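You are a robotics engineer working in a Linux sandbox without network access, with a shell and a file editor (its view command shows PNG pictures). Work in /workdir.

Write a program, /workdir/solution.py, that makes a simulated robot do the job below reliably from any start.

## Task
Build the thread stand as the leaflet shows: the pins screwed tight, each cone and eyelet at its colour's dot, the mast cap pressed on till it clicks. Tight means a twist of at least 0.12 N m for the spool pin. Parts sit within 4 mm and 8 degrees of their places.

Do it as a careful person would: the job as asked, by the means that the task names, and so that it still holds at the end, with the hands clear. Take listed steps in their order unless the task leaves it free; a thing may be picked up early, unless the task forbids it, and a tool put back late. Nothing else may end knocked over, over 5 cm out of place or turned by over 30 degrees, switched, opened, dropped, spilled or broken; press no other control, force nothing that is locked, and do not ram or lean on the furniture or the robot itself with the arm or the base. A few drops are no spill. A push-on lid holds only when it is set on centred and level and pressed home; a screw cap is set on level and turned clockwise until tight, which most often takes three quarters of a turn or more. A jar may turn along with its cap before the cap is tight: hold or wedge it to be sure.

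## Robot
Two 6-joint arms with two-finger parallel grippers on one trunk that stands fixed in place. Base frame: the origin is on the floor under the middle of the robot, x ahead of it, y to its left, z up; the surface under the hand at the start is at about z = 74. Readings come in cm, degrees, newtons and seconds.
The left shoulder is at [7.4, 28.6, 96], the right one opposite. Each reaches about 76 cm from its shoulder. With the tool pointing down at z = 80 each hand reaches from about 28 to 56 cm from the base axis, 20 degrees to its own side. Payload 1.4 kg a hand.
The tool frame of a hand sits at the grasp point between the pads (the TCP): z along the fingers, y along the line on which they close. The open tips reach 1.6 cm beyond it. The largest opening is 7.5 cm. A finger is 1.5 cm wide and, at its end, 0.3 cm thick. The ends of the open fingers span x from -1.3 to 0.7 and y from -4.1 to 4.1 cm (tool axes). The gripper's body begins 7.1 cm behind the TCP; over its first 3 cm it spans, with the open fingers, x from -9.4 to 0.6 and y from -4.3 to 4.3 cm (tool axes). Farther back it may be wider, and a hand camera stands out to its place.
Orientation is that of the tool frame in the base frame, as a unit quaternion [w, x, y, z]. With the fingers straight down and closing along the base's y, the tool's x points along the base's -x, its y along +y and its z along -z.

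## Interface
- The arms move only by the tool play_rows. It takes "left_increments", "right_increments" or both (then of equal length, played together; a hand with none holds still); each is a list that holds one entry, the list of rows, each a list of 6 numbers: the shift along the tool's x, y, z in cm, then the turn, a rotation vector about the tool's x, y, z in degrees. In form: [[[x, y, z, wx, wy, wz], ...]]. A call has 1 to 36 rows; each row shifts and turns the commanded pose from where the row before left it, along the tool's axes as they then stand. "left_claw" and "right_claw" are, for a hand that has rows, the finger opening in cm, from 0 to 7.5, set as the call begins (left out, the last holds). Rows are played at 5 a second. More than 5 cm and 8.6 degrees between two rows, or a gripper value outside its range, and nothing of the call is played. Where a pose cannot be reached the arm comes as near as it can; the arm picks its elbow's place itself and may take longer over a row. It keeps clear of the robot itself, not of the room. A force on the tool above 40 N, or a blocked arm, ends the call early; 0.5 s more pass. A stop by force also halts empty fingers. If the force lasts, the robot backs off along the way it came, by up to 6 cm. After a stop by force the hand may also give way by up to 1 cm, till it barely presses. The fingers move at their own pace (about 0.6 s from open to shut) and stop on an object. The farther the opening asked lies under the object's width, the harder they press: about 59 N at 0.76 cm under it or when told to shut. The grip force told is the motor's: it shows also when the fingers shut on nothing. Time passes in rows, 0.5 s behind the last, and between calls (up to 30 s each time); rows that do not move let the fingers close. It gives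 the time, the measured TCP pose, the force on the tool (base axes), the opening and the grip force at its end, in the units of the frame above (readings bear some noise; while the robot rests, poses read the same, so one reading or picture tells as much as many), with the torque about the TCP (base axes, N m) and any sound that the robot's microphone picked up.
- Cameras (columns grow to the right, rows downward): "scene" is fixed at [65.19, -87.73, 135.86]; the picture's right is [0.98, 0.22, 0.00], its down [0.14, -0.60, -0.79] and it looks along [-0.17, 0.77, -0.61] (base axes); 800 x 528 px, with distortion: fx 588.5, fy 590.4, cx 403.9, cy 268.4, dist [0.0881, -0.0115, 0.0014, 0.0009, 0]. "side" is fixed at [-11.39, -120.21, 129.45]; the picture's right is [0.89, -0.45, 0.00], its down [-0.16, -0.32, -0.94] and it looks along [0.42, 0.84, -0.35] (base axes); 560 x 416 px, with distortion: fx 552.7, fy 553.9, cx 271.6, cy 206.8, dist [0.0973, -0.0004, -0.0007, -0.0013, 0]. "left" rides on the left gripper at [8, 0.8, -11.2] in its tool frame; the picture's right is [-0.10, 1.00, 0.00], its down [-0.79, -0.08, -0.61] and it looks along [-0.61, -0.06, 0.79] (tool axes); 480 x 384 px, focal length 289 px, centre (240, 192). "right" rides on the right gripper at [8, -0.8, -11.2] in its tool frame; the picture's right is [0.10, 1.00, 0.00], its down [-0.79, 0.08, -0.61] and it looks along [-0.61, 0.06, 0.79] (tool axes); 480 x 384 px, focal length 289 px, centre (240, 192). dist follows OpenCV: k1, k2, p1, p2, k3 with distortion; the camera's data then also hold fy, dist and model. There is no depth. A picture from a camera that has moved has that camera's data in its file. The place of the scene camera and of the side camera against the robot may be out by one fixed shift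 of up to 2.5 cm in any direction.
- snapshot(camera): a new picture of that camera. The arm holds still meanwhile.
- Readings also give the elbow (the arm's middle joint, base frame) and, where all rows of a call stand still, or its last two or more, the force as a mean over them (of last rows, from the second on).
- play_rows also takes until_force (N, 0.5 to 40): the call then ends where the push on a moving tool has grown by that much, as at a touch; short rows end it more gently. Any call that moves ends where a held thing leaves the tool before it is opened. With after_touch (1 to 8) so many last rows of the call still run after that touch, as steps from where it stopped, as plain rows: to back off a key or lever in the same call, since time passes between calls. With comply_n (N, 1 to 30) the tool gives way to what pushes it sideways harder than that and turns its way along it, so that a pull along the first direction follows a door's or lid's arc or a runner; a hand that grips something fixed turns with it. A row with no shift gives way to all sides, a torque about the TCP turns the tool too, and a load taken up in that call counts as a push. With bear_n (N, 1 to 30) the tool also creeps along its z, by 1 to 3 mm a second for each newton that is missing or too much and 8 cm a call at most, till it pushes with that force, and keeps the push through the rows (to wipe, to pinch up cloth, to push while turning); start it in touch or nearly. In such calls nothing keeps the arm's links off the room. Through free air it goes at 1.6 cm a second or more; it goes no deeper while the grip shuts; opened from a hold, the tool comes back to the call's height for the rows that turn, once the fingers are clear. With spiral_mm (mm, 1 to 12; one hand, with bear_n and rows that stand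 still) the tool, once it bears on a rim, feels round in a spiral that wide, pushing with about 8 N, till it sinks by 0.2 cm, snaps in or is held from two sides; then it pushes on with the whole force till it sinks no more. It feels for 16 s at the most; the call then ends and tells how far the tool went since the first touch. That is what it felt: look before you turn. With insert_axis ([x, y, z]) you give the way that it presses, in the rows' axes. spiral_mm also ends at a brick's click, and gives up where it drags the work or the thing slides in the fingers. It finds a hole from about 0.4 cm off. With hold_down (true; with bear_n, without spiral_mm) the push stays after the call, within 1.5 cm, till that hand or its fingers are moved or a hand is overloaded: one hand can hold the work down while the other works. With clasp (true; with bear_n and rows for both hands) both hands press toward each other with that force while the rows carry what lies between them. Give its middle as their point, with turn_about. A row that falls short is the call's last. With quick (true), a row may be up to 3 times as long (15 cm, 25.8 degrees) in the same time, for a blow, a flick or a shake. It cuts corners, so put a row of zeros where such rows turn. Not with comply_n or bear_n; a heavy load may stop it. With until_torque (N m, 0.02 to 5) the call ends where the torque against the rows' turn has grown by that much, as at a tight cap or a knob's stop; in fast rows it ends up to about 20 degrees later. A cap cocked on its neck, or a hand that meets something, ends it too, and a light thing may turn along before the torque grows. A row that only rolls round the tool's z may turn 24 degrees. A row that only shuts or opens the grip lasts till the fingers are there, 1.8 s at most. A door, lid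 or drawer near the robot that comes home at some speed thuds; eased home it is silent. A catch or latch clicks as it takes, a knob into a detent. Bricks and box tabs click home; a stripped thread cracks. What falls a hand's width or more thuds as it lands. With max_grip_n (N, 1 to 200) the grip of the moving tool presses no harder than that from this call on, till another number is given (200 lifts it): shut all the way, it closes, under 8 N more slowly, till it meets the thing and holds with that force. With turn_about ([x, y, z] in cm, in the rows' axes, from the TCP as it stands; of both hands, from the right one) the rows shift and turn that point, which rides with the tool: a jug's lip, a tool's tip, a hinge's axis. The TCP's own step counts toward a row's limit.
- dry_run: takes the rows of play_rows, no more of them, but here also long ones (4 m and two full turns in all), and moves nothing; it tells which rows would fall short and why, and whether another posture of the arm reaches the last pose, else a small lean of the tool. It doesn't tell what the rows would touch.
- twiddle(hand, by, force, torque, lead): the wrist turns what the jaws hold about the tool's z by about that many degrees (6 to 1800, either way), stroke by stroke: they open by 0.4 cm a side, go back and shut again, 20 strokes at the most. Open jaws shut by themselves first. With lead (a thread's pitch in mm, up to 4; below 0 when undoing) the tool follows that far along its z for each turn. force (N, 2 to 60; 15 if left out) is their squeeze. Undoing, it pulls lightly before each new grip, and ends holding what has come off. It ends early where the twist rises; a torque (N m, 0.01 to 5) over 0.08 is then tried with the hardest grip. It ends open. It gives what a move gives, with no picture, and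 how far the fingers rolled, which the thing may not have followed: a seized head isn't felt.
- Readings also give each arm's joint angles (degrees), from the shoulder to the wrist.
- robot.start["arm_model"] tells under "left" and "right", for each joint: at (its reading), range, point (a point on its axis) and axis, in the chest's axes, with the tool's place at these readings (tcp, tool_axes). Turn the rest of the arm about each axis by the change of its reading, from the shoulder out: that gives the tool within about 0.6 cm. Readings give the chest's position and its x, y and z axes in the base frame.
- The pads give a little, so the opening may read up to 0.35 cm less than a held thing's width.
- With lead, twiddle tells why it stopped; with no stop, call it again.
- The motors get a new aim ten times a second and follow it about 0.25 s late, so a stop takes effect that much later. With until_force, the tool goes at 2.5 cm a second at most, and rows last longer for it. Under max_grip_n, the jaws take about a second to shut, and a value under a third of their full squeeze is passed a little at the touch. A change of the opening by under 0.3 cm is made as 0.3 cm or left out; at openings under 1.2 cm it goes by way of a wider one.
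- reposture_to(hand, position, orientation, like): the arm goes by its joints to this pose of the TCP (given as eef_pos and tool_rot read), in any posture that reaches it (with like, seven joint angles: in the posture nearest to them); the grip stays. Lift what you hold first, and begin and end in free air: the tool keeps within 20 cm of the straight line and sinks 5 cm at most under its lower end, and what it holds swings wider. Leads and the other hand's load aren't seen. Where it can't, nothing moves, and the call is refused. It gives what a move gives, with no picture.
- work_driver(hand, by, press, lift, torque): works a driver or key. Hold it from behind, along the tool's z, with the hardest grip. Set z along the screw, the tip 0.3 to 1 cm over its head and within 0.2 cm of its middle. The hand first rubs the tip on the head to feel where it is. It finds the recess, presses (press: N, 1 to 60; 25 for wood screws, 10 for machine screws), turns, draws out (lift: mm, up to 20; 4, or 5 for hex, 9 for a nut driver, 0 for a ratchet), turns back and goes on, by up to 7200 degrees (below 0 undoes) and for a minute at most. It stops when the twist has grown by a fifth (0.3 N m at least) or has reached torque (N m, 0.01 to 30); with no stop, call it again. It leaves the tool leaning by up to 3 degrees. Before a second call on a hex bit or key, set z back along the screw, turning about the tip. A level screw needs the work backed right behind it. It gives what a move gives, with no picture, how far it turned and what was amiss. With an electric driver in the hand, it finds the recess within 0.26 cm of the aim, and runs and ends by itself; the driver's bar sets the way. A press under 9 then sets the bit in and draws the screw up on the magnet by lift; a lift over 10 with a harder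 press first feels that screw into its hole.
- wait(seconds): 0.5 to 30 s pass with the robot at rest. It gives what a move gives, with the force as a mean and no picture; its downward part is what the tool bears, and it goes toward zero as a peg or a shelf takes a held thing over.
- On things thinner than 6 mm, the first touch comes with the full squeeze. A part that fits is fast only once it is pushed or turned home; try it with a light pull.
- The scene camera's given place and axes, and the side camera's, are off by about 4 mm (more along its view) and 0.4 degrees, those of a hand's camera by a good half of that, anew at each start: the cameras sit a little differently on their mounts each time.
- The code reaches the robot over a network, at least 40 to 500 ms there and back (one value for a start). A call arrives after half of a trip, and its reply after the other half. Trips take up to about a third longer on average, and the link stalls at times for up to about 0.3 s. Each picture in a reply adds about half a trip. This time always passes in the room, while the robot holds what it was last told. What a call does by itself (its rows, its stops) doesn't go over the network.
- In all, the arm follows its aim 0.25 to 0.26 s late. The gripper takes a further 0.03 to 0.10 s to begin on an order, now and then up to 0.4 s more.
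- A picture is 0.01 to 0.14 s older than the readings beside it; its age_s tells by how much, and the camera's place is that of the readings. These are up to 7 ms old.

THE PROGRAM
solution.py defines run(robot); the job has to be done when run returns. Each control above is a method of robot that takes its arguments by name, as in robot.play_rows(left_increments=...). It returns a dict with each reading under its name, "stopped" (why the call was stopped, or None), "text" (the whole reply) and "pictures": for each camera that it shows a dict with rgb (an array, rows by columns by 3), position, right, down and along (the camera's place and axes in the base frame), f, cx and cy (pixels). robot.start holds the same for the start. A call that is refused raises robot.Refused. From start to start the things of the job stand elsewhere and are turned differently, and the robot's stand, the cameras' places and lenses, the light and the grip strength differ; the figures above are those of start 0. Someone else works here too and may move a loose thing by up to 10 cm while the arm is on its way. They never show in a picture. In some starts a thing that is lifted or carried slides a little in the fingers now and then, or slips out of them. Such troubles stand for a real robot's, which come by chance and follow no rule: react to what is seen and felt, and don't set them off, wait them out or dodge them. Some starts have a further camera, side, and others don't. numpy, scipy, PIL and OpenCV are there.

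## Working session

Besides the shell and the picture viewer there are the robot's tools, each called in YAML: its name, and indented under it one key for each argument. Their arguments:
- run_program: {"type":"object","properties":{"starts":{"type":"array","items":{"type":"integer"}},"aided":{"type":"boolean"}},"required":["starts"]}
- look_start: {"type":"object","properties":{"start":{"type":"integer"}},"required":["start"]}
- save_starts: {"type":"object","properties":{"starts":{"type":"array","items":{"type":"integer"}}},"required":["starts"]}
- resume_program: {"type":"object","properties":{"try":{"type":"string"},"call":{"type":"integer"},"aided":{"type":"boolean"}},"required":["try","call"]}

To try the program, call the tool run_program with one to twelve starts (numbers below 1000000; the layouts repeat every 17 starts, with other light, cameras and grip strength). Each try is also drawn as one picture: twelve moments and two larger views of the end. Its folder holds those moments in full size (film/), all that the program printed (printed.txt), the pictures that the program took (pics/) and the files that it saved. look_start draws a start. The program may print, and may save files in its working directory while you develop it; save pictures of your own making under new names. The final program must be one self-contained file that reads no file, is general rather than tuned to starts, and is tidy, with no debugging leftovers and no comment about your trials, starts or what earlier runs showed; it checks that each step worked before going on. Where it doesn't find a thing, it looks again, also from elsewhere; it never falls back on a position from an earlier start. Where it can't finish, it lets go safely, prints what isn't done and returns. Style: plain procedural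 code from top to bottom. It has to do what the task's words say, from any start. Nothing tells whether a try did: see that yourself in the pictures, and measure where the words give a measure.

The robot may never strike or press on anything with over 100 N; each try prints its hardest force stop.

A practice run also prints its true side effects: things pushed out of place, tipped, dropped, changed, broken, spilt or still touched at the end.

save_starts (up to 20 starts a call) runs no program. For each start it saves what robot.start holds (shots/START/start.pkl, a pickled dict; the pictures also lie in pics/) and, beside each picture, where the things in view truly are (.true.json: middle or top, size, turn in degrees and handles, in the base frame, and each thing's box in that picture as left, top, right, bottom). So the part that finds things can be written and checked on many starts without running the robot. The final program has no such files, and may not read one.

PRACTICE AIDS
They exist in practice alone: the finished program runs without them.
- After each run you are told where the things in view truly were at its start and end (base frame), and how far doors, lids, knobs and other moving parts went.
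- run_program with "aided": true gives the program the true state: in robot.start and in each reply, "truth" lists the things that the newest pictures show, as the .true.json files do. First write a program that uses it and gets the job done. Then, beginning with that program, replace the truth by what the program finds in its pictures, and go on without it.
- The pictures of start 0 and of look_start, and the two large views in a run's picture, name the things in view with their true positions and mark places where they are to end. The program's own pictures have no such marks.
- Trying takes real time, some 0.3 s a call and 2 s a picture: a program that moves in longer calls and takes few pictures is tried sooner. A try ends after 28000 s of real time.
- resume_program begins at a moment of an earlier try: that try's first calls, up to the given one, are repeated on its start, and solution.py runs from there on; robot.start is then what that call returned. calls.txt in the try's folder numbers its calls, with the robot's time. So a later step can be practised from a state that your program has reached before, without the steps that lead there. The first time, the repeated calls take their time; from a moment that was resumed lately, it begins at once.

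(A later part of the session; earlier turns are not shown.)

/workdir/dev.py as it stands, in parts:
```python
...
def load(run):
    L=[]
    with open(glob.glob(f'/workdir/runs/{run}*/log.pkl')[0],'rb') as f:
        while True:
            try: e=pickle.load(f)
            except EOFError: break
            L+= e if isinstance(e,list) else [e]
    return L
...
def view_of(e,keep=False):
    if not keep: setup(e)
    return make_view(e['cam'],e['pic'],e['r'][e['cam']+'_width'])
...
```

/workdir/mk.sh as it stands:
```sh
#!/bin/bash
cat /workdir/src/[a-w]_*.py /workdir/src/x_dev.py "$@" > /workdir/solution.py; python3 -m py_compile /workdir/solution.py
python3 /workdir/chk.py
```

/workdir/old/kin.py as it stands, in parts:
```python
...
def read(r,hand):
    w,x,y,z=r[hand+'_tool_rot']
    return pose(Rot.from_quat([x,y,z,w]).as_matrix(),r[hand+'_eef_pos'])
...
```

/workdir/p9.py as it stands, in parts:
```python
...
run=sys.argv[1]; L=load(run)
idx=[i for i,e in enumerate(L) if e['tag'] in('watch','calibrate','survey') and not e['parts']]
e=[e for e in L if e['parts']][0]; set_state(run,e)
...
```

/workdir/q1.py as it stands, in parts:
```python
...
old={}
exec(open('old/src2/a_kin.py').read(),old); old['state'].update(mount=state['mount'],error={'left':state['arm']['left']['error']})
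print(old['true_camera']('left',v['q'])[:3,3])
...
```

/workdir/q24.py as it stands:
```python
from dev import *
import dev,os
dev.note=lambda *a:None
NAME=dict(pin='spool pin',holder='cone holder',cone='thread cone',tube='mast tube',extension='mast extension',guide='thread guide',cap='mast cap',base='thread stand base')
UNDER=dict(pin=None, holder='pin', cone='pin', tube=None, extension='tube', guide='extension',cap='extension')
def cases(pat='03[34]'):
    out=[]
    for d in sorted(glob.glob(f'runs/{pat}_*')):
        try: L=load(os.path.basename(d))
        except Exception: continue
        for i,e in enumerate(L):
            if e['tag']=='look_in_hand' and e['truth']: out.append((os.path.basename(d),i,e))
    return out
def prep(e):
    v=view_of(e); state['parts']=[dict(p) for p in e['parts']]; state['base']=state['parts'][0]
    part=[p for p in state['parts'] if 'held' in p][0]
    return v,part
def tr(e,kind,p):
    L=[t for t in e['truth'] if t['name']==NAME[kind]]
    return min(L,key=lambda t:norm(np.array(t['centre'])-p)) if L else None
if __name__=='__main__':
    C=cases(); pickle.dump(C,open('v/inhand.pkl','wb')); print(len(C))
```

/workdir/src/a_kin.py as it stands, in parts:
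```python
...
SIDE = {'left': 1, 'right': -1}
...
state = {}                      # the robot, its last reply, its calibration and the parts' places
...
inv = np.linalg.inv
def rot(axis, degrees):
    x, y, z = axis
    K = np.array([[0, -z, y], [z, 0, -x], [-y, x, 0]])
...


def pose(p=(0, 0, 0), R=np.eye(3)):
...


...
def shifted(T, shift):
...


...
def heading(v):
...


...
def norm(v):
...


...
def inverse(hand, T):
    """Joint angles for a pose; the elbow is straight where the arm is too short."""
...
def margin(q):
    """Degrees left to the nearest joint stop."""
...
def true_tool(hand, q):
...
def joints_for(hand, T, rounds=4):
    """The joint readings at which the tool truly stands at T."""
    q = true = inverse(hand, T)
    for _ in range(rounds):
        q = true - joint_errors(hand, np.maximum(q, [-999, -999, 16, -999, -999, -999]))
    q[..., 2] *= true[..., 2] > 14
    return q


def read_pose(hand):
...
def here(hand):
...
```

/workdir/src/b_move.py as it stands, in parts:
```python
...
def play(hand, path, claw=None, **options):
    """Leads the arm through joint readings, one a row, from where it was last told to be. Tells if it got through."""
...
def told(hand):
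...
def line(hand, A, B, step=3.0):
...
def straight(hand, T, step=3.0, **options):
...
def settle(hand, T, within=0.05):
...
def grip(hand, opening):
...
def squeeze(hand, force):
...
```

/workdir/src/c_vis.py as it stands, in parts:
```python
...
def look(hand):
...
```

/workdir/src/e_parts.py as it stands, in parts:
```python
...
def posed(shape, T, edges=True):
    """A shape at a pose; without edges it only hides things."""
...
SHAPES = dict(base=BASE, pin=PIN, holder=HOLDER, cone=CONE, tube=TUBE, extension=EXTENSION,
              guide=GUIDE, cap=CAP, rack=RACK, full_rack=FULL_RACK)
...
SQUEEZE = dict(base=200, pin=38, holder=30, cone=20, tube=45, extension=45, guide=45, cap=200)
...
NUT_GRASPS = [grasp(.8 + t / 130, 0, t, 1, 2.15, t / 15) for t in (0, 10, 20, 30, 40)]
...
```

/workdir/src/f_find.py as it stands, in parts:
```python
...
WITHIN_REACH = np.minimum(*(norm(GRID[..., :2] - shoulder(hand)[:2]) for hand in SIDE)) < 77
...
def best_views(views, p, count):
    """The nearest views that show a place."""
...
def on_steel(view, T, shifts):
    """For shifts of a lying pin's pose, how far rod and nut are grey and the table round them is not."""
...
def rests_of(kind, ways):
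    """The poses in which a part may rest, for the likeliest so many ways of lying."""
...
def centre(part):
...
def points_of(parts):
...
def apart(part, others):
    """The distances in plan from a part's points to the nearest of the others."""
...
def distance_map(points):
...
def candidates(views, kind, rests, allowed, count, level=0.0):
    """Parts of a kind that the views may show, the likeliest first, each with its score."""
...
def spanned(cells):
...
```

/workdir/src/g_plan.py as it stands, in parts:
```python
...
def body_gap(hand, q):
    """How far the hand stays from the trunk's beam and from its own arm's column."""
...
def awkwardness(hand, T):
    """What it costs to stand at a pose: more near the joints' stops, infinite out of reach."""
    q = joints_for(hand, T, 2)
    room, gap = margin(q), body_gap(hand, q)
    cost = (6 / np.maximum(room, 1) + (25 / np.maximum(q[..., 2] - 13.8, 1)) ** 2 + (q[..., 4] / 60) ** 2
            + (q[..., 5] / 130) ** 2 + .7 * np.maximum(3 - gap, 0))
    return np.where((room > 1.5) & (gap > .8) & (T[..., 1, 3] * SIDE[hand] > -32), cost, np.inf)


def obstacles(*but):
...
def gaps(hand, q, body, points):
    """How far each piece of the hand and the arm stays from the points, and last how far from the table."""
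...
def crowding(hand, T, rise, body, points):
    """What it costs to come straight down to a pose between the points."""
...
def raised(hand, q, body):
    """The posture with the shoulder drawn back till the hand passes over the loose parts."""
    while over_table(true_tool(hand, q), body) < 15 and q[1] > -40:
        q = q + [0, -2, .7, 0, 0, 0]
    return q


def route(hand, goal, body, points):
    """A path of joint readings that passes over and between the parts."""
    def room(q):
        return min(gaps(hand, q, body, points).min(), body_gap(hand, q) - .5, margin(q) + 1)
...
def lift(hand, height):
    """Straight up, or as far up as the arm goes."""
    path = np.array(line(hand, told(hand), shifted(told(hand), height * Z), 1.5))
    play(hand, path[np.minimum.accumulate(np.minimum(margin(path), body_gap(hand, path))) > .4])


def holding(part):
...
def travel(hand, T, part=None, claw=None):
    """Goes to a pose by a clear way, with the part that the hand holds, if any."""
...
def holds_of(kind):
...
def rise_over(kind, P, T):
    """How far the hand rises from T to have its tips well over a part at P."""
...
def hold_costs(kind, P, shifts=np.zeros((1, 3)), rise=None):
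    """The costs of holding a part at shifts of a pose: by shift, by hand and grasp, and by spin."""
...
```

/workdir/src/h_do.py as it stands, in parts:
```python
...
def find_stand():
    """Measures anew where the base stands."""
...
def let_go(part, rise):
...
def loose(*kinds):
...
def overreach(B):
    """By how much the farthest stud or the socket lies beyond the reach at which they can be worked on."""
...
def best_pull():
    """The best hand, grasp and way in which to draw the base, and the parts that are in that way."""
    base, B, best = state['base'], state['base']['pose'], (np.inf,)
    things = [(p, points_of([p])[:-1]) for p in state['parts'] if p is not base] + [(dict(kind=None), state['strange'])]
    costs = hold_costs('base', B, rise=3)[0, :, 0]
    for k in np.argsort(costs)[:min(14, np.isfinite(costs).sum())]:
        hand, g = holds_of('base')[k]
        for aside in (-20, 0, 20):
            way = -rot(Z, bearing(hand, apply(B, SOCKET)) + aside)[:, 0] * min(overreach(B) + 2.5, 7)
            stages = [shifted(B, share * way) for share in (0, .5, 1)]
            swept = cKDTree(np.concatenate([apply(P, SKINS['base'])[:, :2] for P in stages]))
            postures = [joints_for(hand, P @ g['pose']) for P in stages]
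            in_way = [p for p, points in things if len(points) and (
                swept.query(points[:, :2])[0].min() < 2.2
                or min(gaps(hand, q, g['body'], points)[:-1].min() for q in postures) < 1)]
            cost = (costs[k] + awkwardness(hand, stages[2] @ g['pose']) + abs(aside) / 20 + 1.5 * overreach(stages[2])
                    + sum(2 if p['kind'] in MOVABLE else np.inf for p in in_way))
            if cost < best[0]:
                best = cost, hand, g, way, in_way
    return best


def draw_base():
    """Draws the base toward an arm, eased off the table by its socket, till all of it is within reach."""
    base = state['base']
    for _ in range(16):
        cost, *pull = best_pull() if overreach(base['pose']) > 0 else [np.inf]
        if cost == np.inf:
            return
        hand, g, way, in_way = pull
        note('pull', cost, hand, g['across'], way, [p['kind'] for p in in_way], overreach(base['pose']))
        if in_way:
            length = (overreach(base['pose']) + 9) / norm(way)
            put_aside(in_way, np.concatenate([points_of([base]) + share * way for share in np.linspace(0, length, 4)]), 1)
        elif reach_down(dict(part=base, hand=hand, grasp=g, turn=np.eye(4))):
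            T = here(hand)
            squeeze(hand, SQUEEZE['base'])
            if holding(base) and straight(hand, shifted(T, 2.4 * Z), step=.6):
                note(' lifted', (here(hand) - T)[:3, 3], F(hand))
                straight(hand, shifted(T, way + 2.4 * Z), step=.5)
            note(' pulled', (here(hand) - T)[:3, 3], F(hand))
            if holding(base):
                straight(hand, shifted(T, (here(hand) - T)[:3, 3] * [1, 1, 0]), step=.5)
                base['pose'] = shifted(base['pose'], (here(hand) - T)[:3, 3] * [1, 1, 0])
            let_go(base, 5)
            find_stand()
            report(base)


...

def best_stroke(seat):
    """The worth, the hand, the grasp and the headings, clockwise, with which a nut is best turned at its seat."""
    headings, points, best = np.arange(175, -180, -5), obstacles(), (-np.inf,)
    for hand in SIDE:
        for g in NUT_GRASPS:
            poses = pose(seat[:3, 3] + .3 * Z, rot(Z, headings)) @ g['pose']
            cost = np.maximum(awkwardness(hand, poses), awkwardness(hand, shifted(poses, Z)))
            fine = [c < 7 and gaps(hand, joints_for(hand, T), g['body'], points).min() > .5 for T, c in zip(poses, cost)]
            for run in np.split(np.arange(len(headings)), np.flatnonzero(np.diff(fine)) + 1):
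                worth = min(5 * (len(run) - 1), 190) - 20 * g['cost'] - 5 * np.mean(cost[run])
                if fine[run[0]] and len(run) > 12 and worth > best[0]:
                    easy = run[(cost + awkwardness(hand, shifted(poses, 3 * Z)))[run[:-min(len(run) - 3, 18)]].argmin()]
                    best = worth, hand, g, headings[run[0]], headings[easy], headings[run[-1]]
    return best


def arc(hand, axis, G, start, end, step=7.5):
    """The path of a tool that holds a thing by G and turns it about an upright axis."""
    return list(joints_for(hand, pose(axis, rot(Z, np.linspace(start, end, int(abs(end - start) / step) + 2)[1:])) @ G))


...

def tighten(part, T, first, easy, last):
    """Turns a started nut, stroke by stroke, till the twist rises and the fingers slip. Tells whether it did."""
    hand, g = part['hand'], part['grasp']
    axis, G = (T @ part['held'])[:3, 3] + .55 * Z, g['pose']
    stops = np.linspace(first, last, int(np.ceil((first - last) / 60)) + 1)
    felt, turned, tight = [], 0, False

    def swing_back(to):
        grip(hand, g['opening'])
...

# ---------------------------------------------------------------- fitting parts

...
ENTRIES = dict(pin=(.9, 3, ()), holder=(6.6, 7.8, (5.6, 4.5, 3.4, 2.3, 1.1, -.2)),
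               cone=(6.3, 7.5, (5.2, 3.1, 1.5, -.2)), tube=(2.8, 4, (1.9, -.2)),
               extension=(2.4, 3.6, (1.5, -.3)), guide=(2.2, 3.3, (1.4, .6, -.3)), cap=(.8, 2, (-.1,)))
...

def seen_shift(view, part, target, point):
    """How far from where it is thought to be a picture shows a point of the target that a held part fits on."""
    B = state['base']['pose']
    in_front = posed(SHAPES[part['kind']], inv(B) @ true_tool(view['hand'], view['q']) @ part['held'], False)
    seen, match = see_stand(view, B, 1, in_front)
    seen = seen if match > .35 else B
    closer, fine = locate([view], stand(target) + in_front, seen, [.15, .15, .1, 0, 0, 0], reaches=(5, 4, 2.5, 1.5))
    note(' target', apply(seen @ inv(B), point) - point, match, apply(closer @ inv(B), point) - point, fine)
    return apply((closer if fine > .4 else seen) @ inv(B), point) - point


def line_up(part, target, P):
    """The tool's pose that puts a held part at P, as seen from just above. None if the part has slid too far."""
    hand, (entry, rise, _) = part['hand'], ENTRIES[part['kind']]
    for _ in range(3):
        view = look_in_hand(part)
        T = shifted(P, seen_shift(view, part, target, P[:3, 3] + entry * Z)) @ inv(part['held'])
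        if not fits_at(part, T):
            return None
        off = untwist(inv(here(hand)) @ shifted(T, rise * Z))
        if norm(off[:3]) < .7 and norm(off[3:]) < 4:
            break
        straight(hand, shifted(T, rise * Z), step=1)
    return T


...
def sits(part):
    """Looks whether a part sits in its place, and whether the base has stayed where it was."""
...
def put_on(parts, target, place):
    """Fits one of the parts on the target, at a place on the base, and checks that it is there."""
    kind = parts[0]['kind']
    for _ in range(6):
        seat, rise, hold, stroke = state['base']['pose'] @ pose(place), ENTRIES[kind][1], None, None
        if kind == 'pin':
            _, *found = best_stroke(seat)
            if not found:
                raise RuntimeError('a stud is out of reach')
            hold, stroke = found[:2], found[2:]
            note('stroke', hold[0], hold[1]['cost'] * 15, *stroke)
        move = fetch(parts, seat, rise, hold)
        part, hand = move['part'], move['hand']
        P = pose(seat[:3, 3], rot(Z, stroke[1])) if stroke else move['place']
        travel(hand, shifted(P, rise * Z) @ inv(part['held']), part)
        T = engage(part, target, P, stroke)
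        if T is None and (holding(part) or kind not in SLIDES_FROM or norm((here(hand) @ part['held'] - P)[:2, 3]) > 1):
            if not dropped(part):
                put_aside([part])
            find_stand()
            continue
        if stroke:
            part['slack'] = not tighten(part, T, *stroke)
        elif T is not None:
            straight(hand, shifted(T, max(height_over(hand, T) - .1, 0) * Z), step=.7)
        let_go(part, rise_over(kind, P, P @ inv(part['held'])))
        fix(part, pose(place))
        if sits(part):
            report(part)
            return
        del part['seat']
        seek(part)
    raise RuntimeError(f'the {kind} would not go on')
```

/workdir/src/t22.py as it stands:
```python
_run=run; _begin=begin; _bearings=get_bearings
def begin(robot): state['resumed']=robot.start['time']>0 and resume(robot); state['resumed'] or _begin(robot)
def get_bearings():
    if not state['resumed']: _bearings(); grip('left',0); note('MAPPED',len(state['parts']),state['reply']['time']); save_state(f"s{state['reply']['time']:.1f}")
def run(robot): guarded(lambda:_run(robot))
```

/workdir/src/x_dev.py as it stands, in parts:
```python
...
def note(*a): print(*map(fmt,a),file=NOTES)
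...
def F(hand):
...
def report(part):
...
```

View /workdir/v/a.png

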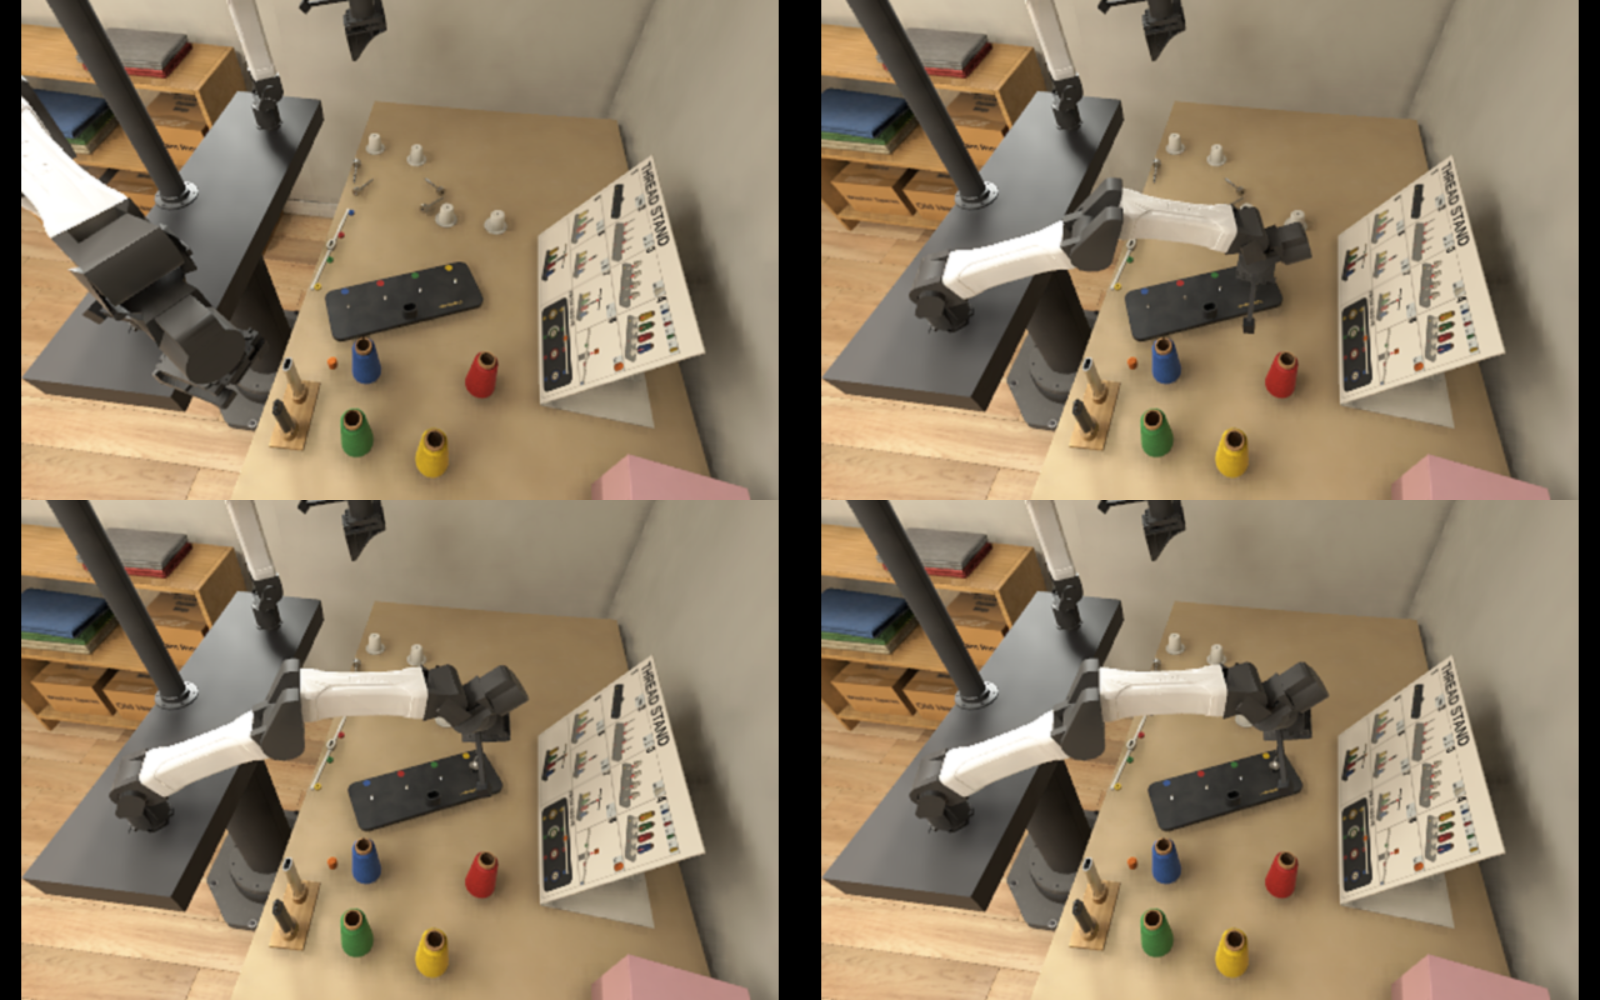

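```bash
cd /workdir; cat > p11.py <<'E'
from q30 import *
import re
rows=[]
for d in sorted(glob.glob('runs/03[346]_*')):
    N=open(d+'/notes.txt').read().split('\n'); seen=[]
    for l in N:
        if l.startswith('stroke'): st=l.split()
        if l.startswith(' felt'): fe=l; sit=None
        if l.startswith(' sits') and 'fe' in dir() and sit is None: sit=[float(x) for x in re.findall(r'\[([^\]]*)\]',l)[0].split()]
        if l.startswith('DONE pin'):
            S=pickle.load(open(d+'/s%s.pkl'%l.split()[2][2:],'rb')); state.update(S)
            p=[p for p in S['parts'] if p['kind']=='pin' and 'seat' in p and p['seat'][0,3] not in seen][0]; seen.append(p['seat'][0,3])
            g=NUT_GRASPS[int(float(st[2])/10+.5)]; q=joints_for(st[1],pose(p['pose'][:3,3]+.3*Z,rot(Z,np.linspace(float(st[3]),float(st[5]),9)))@g['pose'])
            dr=np.array([float(x) for x in re.findall(r'\[([^\]]*)\]',fe)[0].split()])
            rows.append((q[:,2].min(),f"{d[5:]} {st[1][0]} t{st[2][:2]} span {int(st[3])-int(st[5])} q3 {q[0,2]:.0f} {q[:,2].max():.0f} {q[-1,2]:.0f} drift {norm(dr[:2]):.2f} base {np.hypot(*sit[:2]):.2f} {sit[3]:.1f} turned {fe.split()[1][:4]}"))
for r in sorted(rows): print(r[1])
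E
python3 p11.py | head -60
```

```text
036_start44 l t20 span 145 q3 0 51 0 drift 0.65 base 1.50 -4.0 turned 3335
036_start46 r t40 span 125 q3 0 54 0 drift 1.46 base 1.20 -1.3 turned 3333
036_start44 r t20 span 155 q3 27 57 27 drift 0.13 base 0.22 0.5 turned 2170
036_start45 l t40 span 150 q3 27 89 38 drift 0.30 base 0.13 0.1 turned 2200
034_start39 r t20 span 135 q3 28 51 28 drift 0.17 base 0.24 0.4 turned 2115
034_start42 r t10 span 225 q3 29 30 29 drift 0.29 base 0.04 -0.0 turned 2137
036_start48 r t20 span 140 q3 29 57 32 drift 0.19 base 0.14 0.3 turned 2193
036_start46 r t20 span 110 q3 31 50 30 drift 0.26 base 0.17 0.1 turned 2145
034_start40 r t20 span 125 q3 34 54 30 drift 0.13 base 0.27 0.3 turned 2166
034_start36 r t20 span 165 q3 33 67 31 drift 0.06 base 0.21 0.1 turned 2200
034_start38 r t20 span 145 q3 31 58 31 drift 0.11 base 0.10 0.1 turned 2126
033_start35 r t30 span 120 q3 57 74 31 drift 0.21 base 0.24 -0.2 turned 3360
034_start42 r t40 span 130 q3 31 77 34 drift 0.52 base 0.25 0.8 turned 2166
036_start47 l t30 span 135 q3 33 71 34 drift 0.06 base 0.06 0.2 turned 2115
033_start35 r t20 span 100 q3 35 50 33 drift 0.13 base 0.20 0.3 turned 2350
033_start35 l t40 span 105 q3 34 71 35 drift 0.25 base 0.18 0.0 turned 2572
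036_start43 l t30 span 145 q3 35 76 35 drift 0.21 base 0.13 0.3 turned 2126
033_start37 l t20 span 135 q3 35 62 37 drift 0.12 base 0.13 -0.2 turned 2115
034_start40 l t40 span 145 q3 35 90 38 drift 0.13 base 0.12 0.2 turned 2223
034_start36 l t20 span 170 q3 35 70 36 drift 0.15 base 0.04 0.1 turned 2153
033_start35 r t20 span 115 q3 35 54 35 drift 0.04 base 0.27 -0.2 turned 2127
036_start49 l t0. span 240 q3 76 76 75 drift 0.04 base 0.13 -0.1 turned 2100
036_start48 l t40 span 110 q3 53 78 39 drift 0.18 base 0.10 0.2 turned 2145
034_start38 l t10 span 230 q3 41 41 41 drift 0.17 base 0.32 0.8 turned 2127
033_start37 r t10 span 230 q3 41 41 41 drift 0.03 base 0.09 0.3 turned 2070
034_start39 l t10 span 230 q3 43 43 43 drift 0.12 base 0.19 0.3 turned 2127
036_start45 r t10 span 230 q3 44 45 44 drift 0.22 base 0.19 0.4 turned 2242
036_start43 r t10 span 230 q3 46 46 46 drift 0.19 base 0.13 0.2 turned 2300
034_start40 r t10 span 230 q3 47 47 47 drift 0.26 base 0.24 0.3 turned 2127
034_start38 r t10 span 230 q3 48 48 48 drift 0.07 base 0.21 0.0 turned 2127
036_start48 r t10 span 230 q3 48 48 48 drift 0.04 base 0.19 0.1 turned 2127
034_start41 r t10 span 230 q3 52 53 52 drift 0.07 base 0.16 0.1 turned 2070
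033_start37 r t10 span 230 q3 53 54 53 drift 0.02 base 0.13 0.2 turned 2070
034_start36 r t10 span 230 q3 54 54 54 drift 0.16 base 0.27 -0.6 turned 2242
034_start41 l t10 span 230 q3 54 54 54 drift 0.23 base 0.09 0.1 turned 2127
034_start42 r t10 span 230 q3 55 55 55 drift 0.06 base 0.07 -0.1 turned 2070
033_start37 r t10 span 230 q3 56 56 56 drift 0.12 base 0.15 0.1 turned 2070
036_start44 r t10 span 230 q3 56 57 56 drift 0.12 base 0.14 0.5 turned 2070
034_start36 r t10 span 230 q3 61 61 61 drift 0.09 base 0.05 -0.1 turned 2185
036_start48 r t10 span 230 q3 61 61 61 drift 0.10 base 0.02 -0.1 turned 2127
036_start45 r t10 span 230 q3 62 62 62 drift 0.04 base 0.15 0.3 turned 2070
034_start40 r t10 span 150 q3 62 63 63 drift 0.20 base 0.17 0.3 turned 2150
036_start43 r t10 span 230 q3 65 65 65 drift 0.09 base 0.15 0.3 turned 2185
036_start49 r t10 span 230 q3 65 66 65 drift 0.08 base 0.07 0.0 turned 2070
036_start50 r t10 span 230 q3 66 66 66 drift 0.15 base 0.14 -0.3 turned 2070
034_start38 l t10 span 230 q3 66 66 66 drift 0.13 base 0.16 -0.1 turned 2242
036_start45 r t10 span 230 q3 69 69 69 drift 0.22 base 0.04 0.2 turned 2185
036_start46 r t10 span 230 q3 70 70 70 drift 0.06 base 0.18 0.2 turned 2242
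034_start41 r t10 span 230 q3 72 72 72 drift 0.08 base 0.22 -0.2 turned 2127
036_start43 r t10 span 230 q3 74 74 74 drift 0.04 base 0.13 0.1 turned 2185
036_start44 r t10 span 230 q3 74 74 74 drift 0.15 base 0.21 0.5 turned 2070
036_start49 l t10 span 230 q3 82 82 82 drift 0.12 base 0.05 0.1 turned 2127
036_start49 r t10 span 230 q3 83 83 83 drift 0.04 base 0.11 -0.0 turned 2127
034_start41 r t10 span 235 q3 84 84 84 drift 0.08 base 0.18 -0.3 turned 2056
036_start50 r t10 span 230 q3 89 89 89 drift 0.16 base 0.02 -0.0 turned 2127
036_start46 r t10 span 230 q3 100 100 100 drift 0.07 base 0.11 0.2 turned 2127
036_start50 r t10 span 230 q3 105 105 105 drift 0.09 base 0.06 -0.1 turned 2127
```

```bash
cd /workdir; mkdir -p old/src7; cp src/[a-x]_*.py old/src7/; python3 - <<'E'
import re
def sub(f,a,b):
    s=open('src/'+f).read(); assert s.count(a)==1,(f,a,s.count(a)); open('src/'+f,'w').write(s.replace(a,b))
sub('a_kin.py',"""    q[..., 2] *= true[..., 2] > 14
    return q
""","""    return q


def reaches(hand, T):
    return inverse(hand, T)[..., 2] > 14.5
""")
sub('g_plan.py',"(room > 1.5) & (gap > .8) &","reaches(hand, T) & (room > 1.5) & (gap > .8) &")
sub('g_plan.py',"""    path = np.array(line(hand, told(hand), shifted(told(hand), height * Z), 1.5))
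    play(hand, path[np.minimum.accumulate(np.minimum(margin(path), body_gap(hand, path))) > .4])
""","""    poses = shifted(told(hand), np.outer(np.linspace(0, height, int(np.ceil(height / 1.5)) + 1)[1:], Z))
    path = joints_for(hand, poses)
    play(hand, path[np.minimum.accumulate(np.minimum(margin(path), body_gap(hand, path)) * reaches(hand, poses)) > .4])
""")
# base pull with seated parts
sub('h_do.py',"""    things = [(p, points_of([p])[:-1]) for p in state['parts'] if p is not base] + [(dict(kind=None), state['strange'])]
    costs = hold_costs('base', B, rise=3)[0, :, 0]
    for k in np.argsort(costs)[:min(14, np.isfinite(costs).sum())]:
        hand, g = holds_of('base')[k]
""","""    things = [(p, points_of([p])[:-1]) for p in loose(*SHAPES)] + [(dict(kind=None), state['strange'])]
    costs = hold_costs('base', B, rise=3)[0, :, 0]
    fitted = points_of([p for p in state['parts'] if 'seat' in p and p is not base])
    for k in np.flatnonzero(np.isfinite(costs)):
        hand, g = holds_of('base')[k]
        costs[k] += crowding(hand, B @ g['pose'], 9, g['body'], fitted)
    for k in np.argsort(costs)[:min(14, np.isfinite(costs).sum())]:
        hand, g = holds_of('base')[k]
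""")
sub('h_do.py','''def draw_base():
    """Draws the base toward an arm, eased off the table by its socket, till all of it is within reach."""
    base = state['base']
    for _ in range(16):
        cost, *pull = best_pull() if overreach(base['pose']) > 0 else [np.inf]
''','''def draw_base(allowance):
    """Draws the base toward an arm, eased off the table by its socket, till all of it is within reach."""
    base = state['base']
    for _ in range(16):
        cost, *pull = best_pull() if overreach(base['pose']) > allowance else [np.inf]
''')
sub('i_job.py',"        draw_base()\n","        draw_base(0)\n")
s=open('src/h_do.py').read()
a=s.index('def best_stroke'); b=s.index('def arc(')
s=s[:a]+'''def best_stroke(seat, *but):
    """The worth, the hand, the grasp and the headings, clockwise, with which a nut is best turned at its seat."""
    headings, points, best = np.arange(175, -180, -5), obstacles(*but), (-np.inf,)
    for hand in SIDE:
        for g in NUT_GRASPS:
            poses = pose(seat[:3, 3] + .3 * Z, rot(Z, headings)) @ g['pose']
            cost = np.maximum(awkwardness(hand, poses), awkwardness(hand, shifted(poses, Z)))
            postures = joints_for(hand, poses)
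            bent = postures[:, 2] > min(41, postures[cost < 7, 2].max(initial=0) - 12)      # a straight arm is too stiff
            fine = [easy and gaps(hand, q, g['body'], points).min() > .5 for q, easy in zip(postures, bent & (cost < 7))]
            for run in np.split(np.arange(len(headings)), np.flatnonzero(np.diff(fine)) + 1):
                worth = min(5 * (len(run) - 1), 190) - 20 * g['cost'] - 10 * np.mean(cost[run])
                if fine[run[0]] and len(run) > 10 and worth > best[0]:
                    easy = run[(cost + awkwardness(hand, shifted(poses, 3 * Z)))[run[:-min(len(run) - 3, 18)]].argmin()]
                    best = worth, hand, g, headings[run[0]], headings[easy], headings[run[-1]]
    if len(best) == 1:
        raise RuntimeError('a stud is out of reach')
    return best


'''+s[b:]
a=s.index('def tighten('); b=s.index('# ---------------------------------------------------------------- fitting parts')
s=s[:a]+'''def turn_nut(part, seat, first, easy, last):
    """Turns a started nut stroke by stroke, till the twist rises and the fingers slip, or they go astray."""
    hand, g, felt = part['hand'], part['grasp'], part['felt']
    axis, G = seat.copy(), g['pose']
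    stops = np.linspace(first, last, int(np.ceil((first - last) / 60)) + 1)
    limit = max(part['turned'] + 500, 2650)

    def at_nut():
        return axis + max(.55 - part['turned'] / 3600, 0) * Z           # the thread's pitch is a millimetre

    def swing_back(to):
        grip(hand, g['opening'])
        state['told'][hand] = read_pose(hand)
        now = first + 20 - (first + 20 - heading((here(hand) @ inv(G))[:, 0])) % 360
        play(hand, arc(hand, at_nut(), G, now, to, 16), quick=True)

    def turn(start, end):
        if not (holding(part) and play(hand, arc(hand, at_nut(), G, start, end)) and holding(part)):
            return False
        part['turned'] += start - end
        felt.append(state['reply'][hand + '_wrist_torque'][2])
        if part['turned'] > 1650:
            rises = np.sort(felt)[::-1] - np.median(felt[:25])
            part['slack'] = not (rises[9] > .095 or rises[3] > .13 or rises[1] > .13 and rises[0] > .2)
        across = here(hand)[:3, 1] * [1, 1, 0]
        axis[:] += .3 * across * (across @ ((here(hand) @ inv(G))[:3, 3] - axis)) * (start - end > 20)
        return part['slack'] and part['turned'] < limit and norm(axis - seat) < .45

    going = True
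    while going:
        swing_back(first)
        settle(hand, pose(at_nut(), rot(Z, first)) @ G, .1)
        squeeze(hand, SQUEEZE['pin'])
        marks = np.sort(np.r_[stops, stops[1:] + 12])[::-1] if part['turned'] + first - last > 1750 else stops
        going = all(turn(start, end) for start, end in zip(marks, marks[1:]))
    note(' felt', part['turned'], axis - seat, (100 * np.array(felt)).round().astype(int).tolist(), F(hand))
    swing_back(easy)


def tighten(part):
    """Goes on turning a pin that is started but slack, each time after a fresh look at the base."""
    for _ in range(8):
        if not part.get('slack'):
            return
        find_stand()
        draw_base(1.5)
        _, hand, g, *stroke = best_stroke(part['pose'], part)
        note('stroke again', hand, g['cost'] * 15, *stroke)
        seat = part['pose'][:3, 3]
        T = pose(seat, rot(Z, stroke[1])) @ g['pose']
        travel(hand, shifted(T, rise_over('pin', part['pose'], T) * Z), claw=g['opening'])
        straight(hand, shifted(T, 3 * Z), step=1.5)
        shift = seen_shift(look(hand), state['base'], seat)
        straight(hand, shifted(T, shift + 2.6 * Z), step=.7)
        straight(hand, shifted(T, shift + .6 * Z), step=.7)
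        part.update(hand=hand, grasp=g, held=inv(g['pose']))
        turn_nut(part, seat + shift, *stroke)
        let_go(part, rise_over('pin', part['pose'], T))
        sits(part)


'''+s[b:]
open('src/h_do.py','w').write(s)
sub('h_do.py','''def seen_shift(view, part, target, point):
    """How far from where it is thought to be a picture shows a point of the target that a held part fits on."""
    B = state['base']['pose']
    in_front = posed(SHAPES[part['kind']], inv(B) @ true_tool(view['hand'], view['q']) @ part['held'], False)
''','''def seen_shift(view, target, point, part=None):
    """How far from where it is thought to be a picture shows a point of the target, past the part in the hand."""
    B = state['base']['pose']
    in_front = posed(SHAPES[part['kind']], inv(B) @ true_tool(view['hand'], view['q']) @ part['held'], False) if part else []
''')
sub('h_do.py',"seen_shift(view, part, target, P[:3, 3] + entry * Z)","seen_shift(view, target, P[:3, 3] + entry * Z, part)")
sub('h_do.py','''    for _ in range(6):
        seat, rise, hold, stroke = state['base']['pose'] @ pose(place), ENTRIES[kind][1], None, None
        if kind == 'pin':
            _, *found = best_stroke(seat)
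            if not found:
                raise RuntimeError('a stud is out of reach')
            hold, stroke = found[:2], found[2:]
''','''    for _ in range(8):
        if target is state['base']:
            draw_base(1.5)
        seat, rise, hold, stroke = state['base']['pose'] @ pose(place), ENTRIES[kind][1], None, None
        if kind == 'pin':
            found = best_stroke(seat)
            hold, stroke = found[1:3], found[3:]
''')
sub('h_do.py','''            part['slack'] = not tighten(part, T, *stroke)
''','''            part.update(slack=True, turned=0, felt=[])
            turn_nut(part, (T @ part['held'])[:3, 3], *stroke)
''')
sub('h_do.py','''        if sits(part):
            report(part)
''','''        if sits(part):
            tighten(part)
            report(part)
''')
E
grep -n "reaches" src/*.py | grep -v "^src/t" | cut -c1-140 | head -20; cat src/c_vis.py | sed -n 1,231p
```

```text
src/a_kin.py:156:def reaches(hand, T):
src/c_vis.py:205:def fit(sights, spread, search=0, reaches=(6, 4, 2.5, 1.5)):
src/c_vis.py:213:    for reach in ([None] if search else []) + list(reaches):
src/d_cal.py:18:                                [1] * 6, search=8, reaches=(4, 3, 2, 1.5))
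src/d_cal.py:29:                                    reaches=(10, 10, 7, 7, 5, 3, 2, 1.5)[4 * (spread < 1.5):])
src/f_find.py:137:def locate(views, shape, guess, spread, search=0.0, reaches=(6, 4, 2.5, 1.5)):
src/f_find.py:153:                      np.maximum(spread, 1e-3), 0, reaches)
src/f_find.py:231:            part['pose'] = locate(seeing[:4], SHAPES[kind], part['pose'], [.5, .5, 0, 0, 0, 8], reaches=(5, 4, 3, 2))[0]
src/g_plan.py:24:    return np.where(reaches(hand, T) & (room > 1.5) & (gap > .8) & (T[..., 1, 3] * SIDE[hand] > -32), cost, np.inf)
src/g_plan.py:91:    play(hand, path[np.minimum.accumulate(np.minimum(margin(path), body_gap(hand, path)) * reaches(hand, poses)) > .4])
src/h_do.py:477:    closer, fine = locate([view], stand(target) + in_front, seen, [.15, .15, .1, 0, 0, 0], reaches=(5, 4, 2.5, 1.5))

# ---------------------------------------------------------------- shapes

def prism(lo, hi, edges='outline'):
    """A convex solid between two rings. edges: which of its edges to look for in pictures."""
    lo, hi = np.array(lo, float), np.array(hi, float)
    n = np.cross(np.roll(lo, -1, 0) - lo, hi - lo)
    n /= norm(n)[:, None]
    planes = np.r_[np.c_[n, -(n * lo).sum(1)], [[0, 0, -1, lo[0, 2]], [0, 0, 1, -hi[0, 2]]]]
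    return dict(lo=lo, hi=hi, planes=planes, edges=edges, flat=hi[0, 2] - lo[0, 2] < .01)


def solid(z0, z1, r0, r1=None, a=0.0, b=0.0, at=(0.0, 0.0), edges='outline'):
    """A cylinder or cone, drawn out by a along x and b along y; a flat mark if z0 == z1."""
    t = (np.arange(40) + .5) * np.pi / 20
    u = np.c_[np.cos(t), np.sin(t)]
    core = at + np.sign(u) * [a, b]
    return prism(np.c_[core + r0 * u, np.full(40, z0)],
                 np.c_[core + (r1 or r0) * u, np.full(40, max(z1, z0 + 1e-3))], edges)


def rectangle(x0, x1, y0, y1, z):
    y0, y1 = sorted((y0, y1))
    return [[x1, y0, z], [x1, y1, z], [x0, y1, z], [x0, y0, z]]


def box(x0, x1, y0, y1, z0, z1, edges='outline'):
    return prism(rectangle(x0, x1, y0, y1, z0), rectangle(x0, x1, y0, y1, z1), edges)


def gripper(opening, tip=1.4):
    shape = [box(-9.4, .7, -4.4, 4.4, -10, -6.1, None)]
    for s in (1, -1):
        rings = [rectangle(back, .63, s * (opening / 2 + inner), s * (opening / 2 + outer), z)
                 for back, inner, outer, z in ((-9.4, .1, 2.4, -6.1), (-6.3, .1, 2.3, -4.9),
                                               (-3.1, -.03, .76, -1.5), (-1.73 + .907 * tip, -.03, .49 - .186 * tip, tip))]
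        shape += [prism(*rings[:2], None), prism(*rings[1:3], None), prism(*rings[2:], 'top')]
    return shape


COLOURS = ('yellow', 'green', 'red', 'blue')
STUDS = np.array([[x, -.8, 1.6] for x in (-12, -4, 4, 12)])
SOCKET = np.array([0, 4.4, 4.4])
BASE = ([solid(.39, 1.6, 2, a=14.4, b=4.13),
         solid(1.6, 4.4, 1.16, a=.48, at=SOCKET[:2], edges='top'),
         solid(4.41, 4.41, .78, a=.48, at=SOCKET[:2])]
        + [solid(1.61, 1.61, .8, at=(x, -5)) for x in STUDS[:, 0]]
        + [solid(1.6, 2.42, .27, at=p[:2]) for p in STUDS])


def hidden(points, eye, planes, slack=0.03):
    """Which of the points a convex solid hides from the eye."""
    d0 = points @ planes[:, :3].T + planes[:, 3] + slack
    d1 = planes[:, :3] @ eye + planes[:, 3] + slack
    with np.errstate(all='ignore'):
        t = d0 / (d0 - d1)
    enter = np.where(d0 > 0, np.where(d1 > 0, 9, t), 0).max(1)
    leave = np.where((d0 <= 0) & (d1 > 0), t, 1).min(1)
    return enter < leave


def contour(shape, eye, gap):
    """Points along the outlines that the eye sees, their tangents and their solids' numbers."""
    starts, ends, owners = [], [], []
    for k, s in enumerate(shape):
        facing = s['planes'][:, :3] @ eye + s['planes'][:, 3] > 0
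        side, lo, hi = facing[:-2], s['lo'], s['hi']
        if s['flat']:
            edges = [(hi, np.roll(hi, -1, 0), np.full(len(hi), facing[-1]))]
        else:
            edges = [(lo, hi, side != np.roll(side, 1)),
                     (hi, np.roll(hi, -1, 0), side != facing[-1]),
                     (lo, np.roll(lo, -1, 0), side != facing[-2])]
            edges = {'outline': edges, 'top': edges[:2], 'foot': edges[::2], 'sides': edges[:1],
                     None: []}[s['edges']]
        for a, b, used in edges:
            starts.append(a[used])
            ends.append(b[used])
            owners.append(np.full(used.sum(), k))
    starts, ends, owners = map(np.concatenate, (starts, ends, owners))
    length = norm(ends - starts)
    reached = np.cumsum(length)
    at = np.arange(gap / 2, length.sum(), gap)
    i = np.searchsorted(reached, at)
    tangents = (ends - starts)[i] / length[i, None]
    points = ends[i] - tangents * (reached[i] - at)[:, None]
    seen = np.ones(len(points), bool)
    for s in shape:
        if not s['flat']:
            seen[seen] = ~hidden(points[seen], eye, s['planes'])
    return points[seen], tangents[seen], owners[i][seen]


# ---------------------------------------------------------------- pictures

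def camera_pose(picture):
    R = np.c_[picture['right'], picture['down'], picture['along']]
    return pose(picture['position'], Rotation.from_matrix(R).as_matrix())


def pixel(view, points):
    """Pixels of points given in the camera's frame."""
    return points[..., :2] / np.maximum(points[..., 2:], .5) * view['f'] + view['centre']


def silhouette(view, shape, C, grow=0):
    """The pixels that a shape covers. C is its pose in the camera's frame."""
    mask = np.zeros(view['rgb'].shape[:2], np.uint8)
    for s in shape:
        points = apply(C, np.r_[s['lo'], s['hi']])
        if points[:, 2].max() > 1:
            hull = cv2.convexHull(np.round(pixel(view, points) * 8).astype(np.int32))
            cv2.fillConvexPoly(mask, hull, 1, shift=3)
    return cv2.dilate(mask, np.ones((2 * grow + 1,) * 2)) > 0


def tool_in_camera(hand):
    return inv(state['arm'][hand]['camera'])


def make_view(hand, picture, opening):
    smooth = cv2.GaussianBlur(picture['rgb'].astype(np.float32), (0, 0), .7)
    grey = smooth.mean(2, keepdims=True)
    view = dict(hand=hand, rgb=picture['rgb'], f=picture['f'], opening=opening,
                centre=np.array([picture['cx'], picture['cy']]) - .5,
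                channels=np.concatenate([grey, 1.3 * (smooth - grey)], 2),
                q=inverse(hand, camera_pose(picture) @ inv(state['mount'][hand])))
    view['eye'] = true_camera(hand, view['q'])
    view['mask'] = silhouette(view, gripper(opening), tool_in_camera(hand), 3)
    view['mask'][300:] = True
    return view


def look(hand):
    picture = state['robot'].snapshot(camera=hand)['pictures'][hand]
    return make_view(hand, picture, width(hand))


def marks(view, shape, C, gap=3.0):
    """Outline points of a shape that are in sight: points, pixels, normals, solids' numbers."""
    eye = inv(C)[:3, 3]
    points, tangents, owners = contour(shape, eye, gap * max(.8 * norm(eye), 8) / view['f'])
    uv = pixel(view, apply(C, points))
    along = pixel(view, apply(C, points + .01 * tangents)) - uv
    normals = along[:, ::-1] * [1, -1] / (norm(along)[:, None] + 1e-9)
    h, w = view['mask'].shape
    ok = (apply(C, points)[:, 2] > 2) & (uv > 3).all(1) & (uv < [w - 4, h - 4]).all(1)
    ok[ok] = ~view['mask'][uv[ok, 1].astype(int), uv[ok, 0].astype(int)]
    return points[ok], uv[ok], normals[ok], owners[ok]


def find_edges(view, uv, normals, reach):
    """How far along its normal the best edge lies from each pixel, and its contrast."""
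    s = np.arange(-reach - 1, reach + 1.01, .5)
    profile = 0
    for aside in (-1, 0, 1):
        at = (uv + aside * normals[:, ::-1] * [1, -1])[:, None] + s[:, None] * normals[:, None]
        profile = profile + cv2.remap(view['channels'], at.astype(np.float32), None,
                                      cv2.INTER_LINEAR, borderMode=cv2.BORDER_REPLICATE) / 3
    step = norm(profile[:, 2:] - profile[:, :-2]) / (profile[..., 0].mean(1)[:, None] + 25)
    before, middle, after, s = step[:, :-2], step[:, 1:-1], step[:, 2:], s[2:-2]
    score = np.sqrt(middle) * (middle >= np.maximum(before, after)) * np.exp(-.5 * (s / reach) ** 2)
    best = np.arange(len(uv)), score.argmax(1)
    a, b, c = before[best], middle[best], after[best]
    return s[best[1]] + np.clip(.25 * (a - c) / (a - 2 * b + c - 1e-9), -.25, .25), b * (score[best] > 0)


def edge_directions(view):
    """Each pixel's edge direction as a vector of the doubled angle, shorter where it is faint."""
    if 'directions' not in view:
        f = view['channels']
        gx, gy = (cv2.Sobel(f, cv2.CV_32F, *d) / 8 / (f[..., :1] + 25) for d in ((1, 0), (0, 1)))
        xx, yy, xy = (gx * gx).sum(2), (gy * gy).sum(2), (gx * gy).sum(2)
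        d = np.dstack([xx - yy, 2 * xy]) / (xx + yy + .03 ** 2)[..., None]
        d[view['mask']] = 0
        view['directions'] = cv2.GaussianBlur(d, (0, 0), 1.2)
    return view['directions']


def best_shift(view, uv, normals, reach):
    """The shift in the picture that lays an outline best on the edges."""
    d = np.pad(edge_directions(view), ((reach, reach), (reach, reach), (0, 0)))
    score = np.zeros((2 * reach + 1,) * 2, np.float32)
    for (u, v), (a, b) in zip(np.round(uv).astype(int), normals):
        score += d[v:v + 2 * reach + 1, u:u + 2 * reach + 1] @ np.float32([a * a - b * b, 2 * a * b])
    row, column = np.unravel_index(score.argmax(), score.shape)
    return np.array([column - reach, row - reach])


def adjust(matches, x, spread, scale):
    """Robust least squares on (view, place, points, goal pixels, normals, weights)."""
    def misses(y):
        return np.concatenate([((pixel(view, apply(place(y), points)) - goal) * normals).sum(1)
                               for view, place, points, goal, normals, _ in matches])
    weights = np.concatenate([m[5] for m in matches])
    for _ in range(3):
        r = misses(x)
        J = np.array([(misses(x + h) - r) / 1e-3 for h in np.eye(len(x)) * 1e-3]).T
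        w = .1 * weights / (1 + (r / scale) ** 2) ** 2 / scale ** 2
        information = J.T @ (J * w[:, None]) + np.diag(spread ** -2.0)
        x = x - np.linalg.solve(information, J.T @ (w * r) + x / spread ** 2)
    return x, information, misses(x), weights


def fit(sights, spread, search=0, reaches=(6, 4, 2.5, 1.5)):
    """Finds the numbers x that lay shapes on the edges in pictures.

    sights holds (view, shape, place), where place(x) is the shape's pose in the camera's frame.
    Returns x, the share of the outlines that lies on edges, and the information about x.
    """
    spread = np.array(spread, float)
    x = np.zeros(len(spread))
    for reach in ([None] if search else []) + list(reaches):
        matches = []
        for view, shape, place in sights:
            points, uv, normals, _ = marks(view, shape, place(x))
            if len(points) < 8:
                continue
            if reach is None:
                goal = uv + best_shift(view, uv, normals, search)
                matches += [(view, place, points, goal, np.tile(e, (len(uv), 1)), np.full(len(uv), 1e4))
                            for e in np.eye(2)]
            else:
                off, contrast = find_edges(view, uv, normals, reach)
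                matches.append((view, place, points, uv + off[:, None] * normals, normals,
                                np.clip((contrast - .015) / .08, 0, 1)))
        if not matches:
            return x, 0.0, np.diag(spread ** -2.0)
        x, information, r, weights = adjust(matches, x, spread, .6 * reach if reach else 100)
    return x, np.mean((abs(r) < .7) * np.minimum(3 * weights, 1)), information
```

```bash
cd /workdir; cat > ed.py <<'E'
def sub(f,a,b,n=1):
    s=open('/workdir/src/'+f).read(); assert s.count(a)==n,(f,a,s.count(a)); open('/workdir/src/'+f,'w').write(s.replace(a,b))
def between(f,a,b,new):
    s=open('/workdir/src/'+f).read(); i=s.index(a); j=s.index(b,i+1) if b else len(s); open('/workdir/src/'+f,'w').write(s[:i]+new+s[j:])
E
python3 - <<'E'
from ed import *
sub('a_kin.py','def reaches(','def can_reach(')
sub('g_plan.py','reaches(hand','can_reach(hand',2)
sub('h_do.py',"""        marks = np.sort(np.r_[stops, stops[1:] + 12])[::-1] if part['turned'] + first - last > 1750 else stops
        going = all(turn(start, end) for start, end in zip(marks, marks[1:]))
""","""        halts = np.sort(np.r_[stops, stops[1:] + 12])[::-1] if part['turned'] + first - last > 1750 else stops
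        going = all(turn(start, end) for start, end in zip(halts, halts[1:]))
""")
between('h_do.py','def tighten(part)','# ---------------------------------------------------------------- fitting parts','''def turn_on(part):
    """Takes a fresh look at a pin that is started but slack, grips it anew and turns it on."""
    find_stand()
    draw_base(1.5)
    _, hand, g, *stroke = best_stroke(part['pose'], part)
    note('stroke again', hand, g['cost'] * 15, *stroke)
    seat = part['pose'][:3, 3]
    T = pose(seat, rot(Z, stroke[1])) @ g['pose']
    travel(hand, shifted(T, rise_over('pin', part['pose'], T) * Z), claw=g['opening'])
    straight(hand, shifted(T, 3 * Z), step=1.5)
    shift = seen_shift(look(hand), state['base'], seat)
    straight(hand, shifted(T, shift + 2.6 * Z), step=.7)
    straight(hand, shifted(T, shift + .6 * Z), step=.7)
    part.update(hand=hand, grasp=g, held=inv(g['pose']))
    turn_nut(part, seat + shift, *stroke)
    let_go(part, rise_over('pin', part['pose'], T))


''')
sub('h_do.py','''        if sits(part):
            tighten(part)
            report(part)
            return
        del part['seat']
''','''        for rounds_left in range(8, -1, -1):
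            if not sits(part):
                break
            if not (part.get('slack') and rounds_left):
                report(part)
                return
            turn_on(part)
        del part['seat']
''')
E
./mk.sh src/t22.py
cat > p12.py <<'E'
from q30 import *
out=[]
for d in sorted(glob.glob('runs/03[346]_*'))[int(sys.argv[1])::2]:
    run=os.path.basename(d); L=load(run)
    idx=[i for i,e in enumerate(L) if e['tag'] in('watch','calibrate','survey') and not e['parts']]
    e=[e for e in L if e['parts']][0]; S=pickle.load(open(sorted(glob.glob(d+'/s*.pkl'),key=lambda f:float(f.split('/s')[-1][:-4]))[0],'rb'))
    state.update(S); state['base']=state['parts'][0]
    V=[view_of(L[i],True) for i in idx]
    parts=[p for p in state['parts'] if p['kind'] not in('pin',)]
    bare=state['bare']; on_table = cv2.blur(bare.astype(np.float32), (29, 29)); top=spanned(bare)
    allowed = (distance_map(points_of(parts)) > .9) & (on_table > .08) & WITHIN_REACH
    _, blobs, sizes, cs = cv2.connectedComponentsWithStats((allowed & top & ~bare & (on_table > .4)).astype(np.uint8))
    T=[]
    for i in idx:
        for t in L[i]['truth']:
            if 'pin' in t['name'] and all(norm(np.array(t['centre'])-u['centre'])>1 for u in T): T.append(t)
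    dm=distance_map(points_of(parts))
    for k in np.flatnonzero(sizes[:, 4] > 15)[1:]:
        for p in candidates(V,'pin',rests_of('pin',2),blobs==k,min(5 + sizes[k, 4] // 20, 14)):
            if p['score']<.17 or np.mean(apart(p, parts) < .7) >= .15: continue
            away=distance_map(points_of([p])); ring = (abs(away - 2.5) < .7) & top & (dm > 2)
            d0=min(norm(centre(p)-t['centre']) for t in T)
            vs=best_views(V,centre(p),6); st=np.array([on_steel(v,p['pose'],np.zeros((1,3))) for v in vs])[...,0]
            out.append(dict(run=run,c=centre(p),d=d0,score=p['score'],ring=bare[ring].sum()/(ring.sum()+10),cover=(top & ~bare)[away < .6].sum() / ((away < .6).sum() + 1),up=p['pose'][2,2],steel=st,pose=p['pose']))
    print(run,len(T),flush=True)
pickle.dump(out,open(f'v/pinc{sys.argv[1]}.pkl','wb'))
E
export OMP_NUM_THREADS=1; (time python3 p12.py 0 & python3 p12.py 1; wait) 2>&1 | tail -22
```

```text
undefined: {}
unused: []
033_start35 4
033_start37 4
034_start36 4
034_start38 4
034_start40 4
034_start39 4
034_start42 4
034_start41 4
036_start44 4
036_start43 4
036_start46 4
036_start45 4
036_start48 4
036_start47 4
036_start50 4
036_start49 4

real	3m15.439s
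user	3m10.640s
sys	0m0.789s
```

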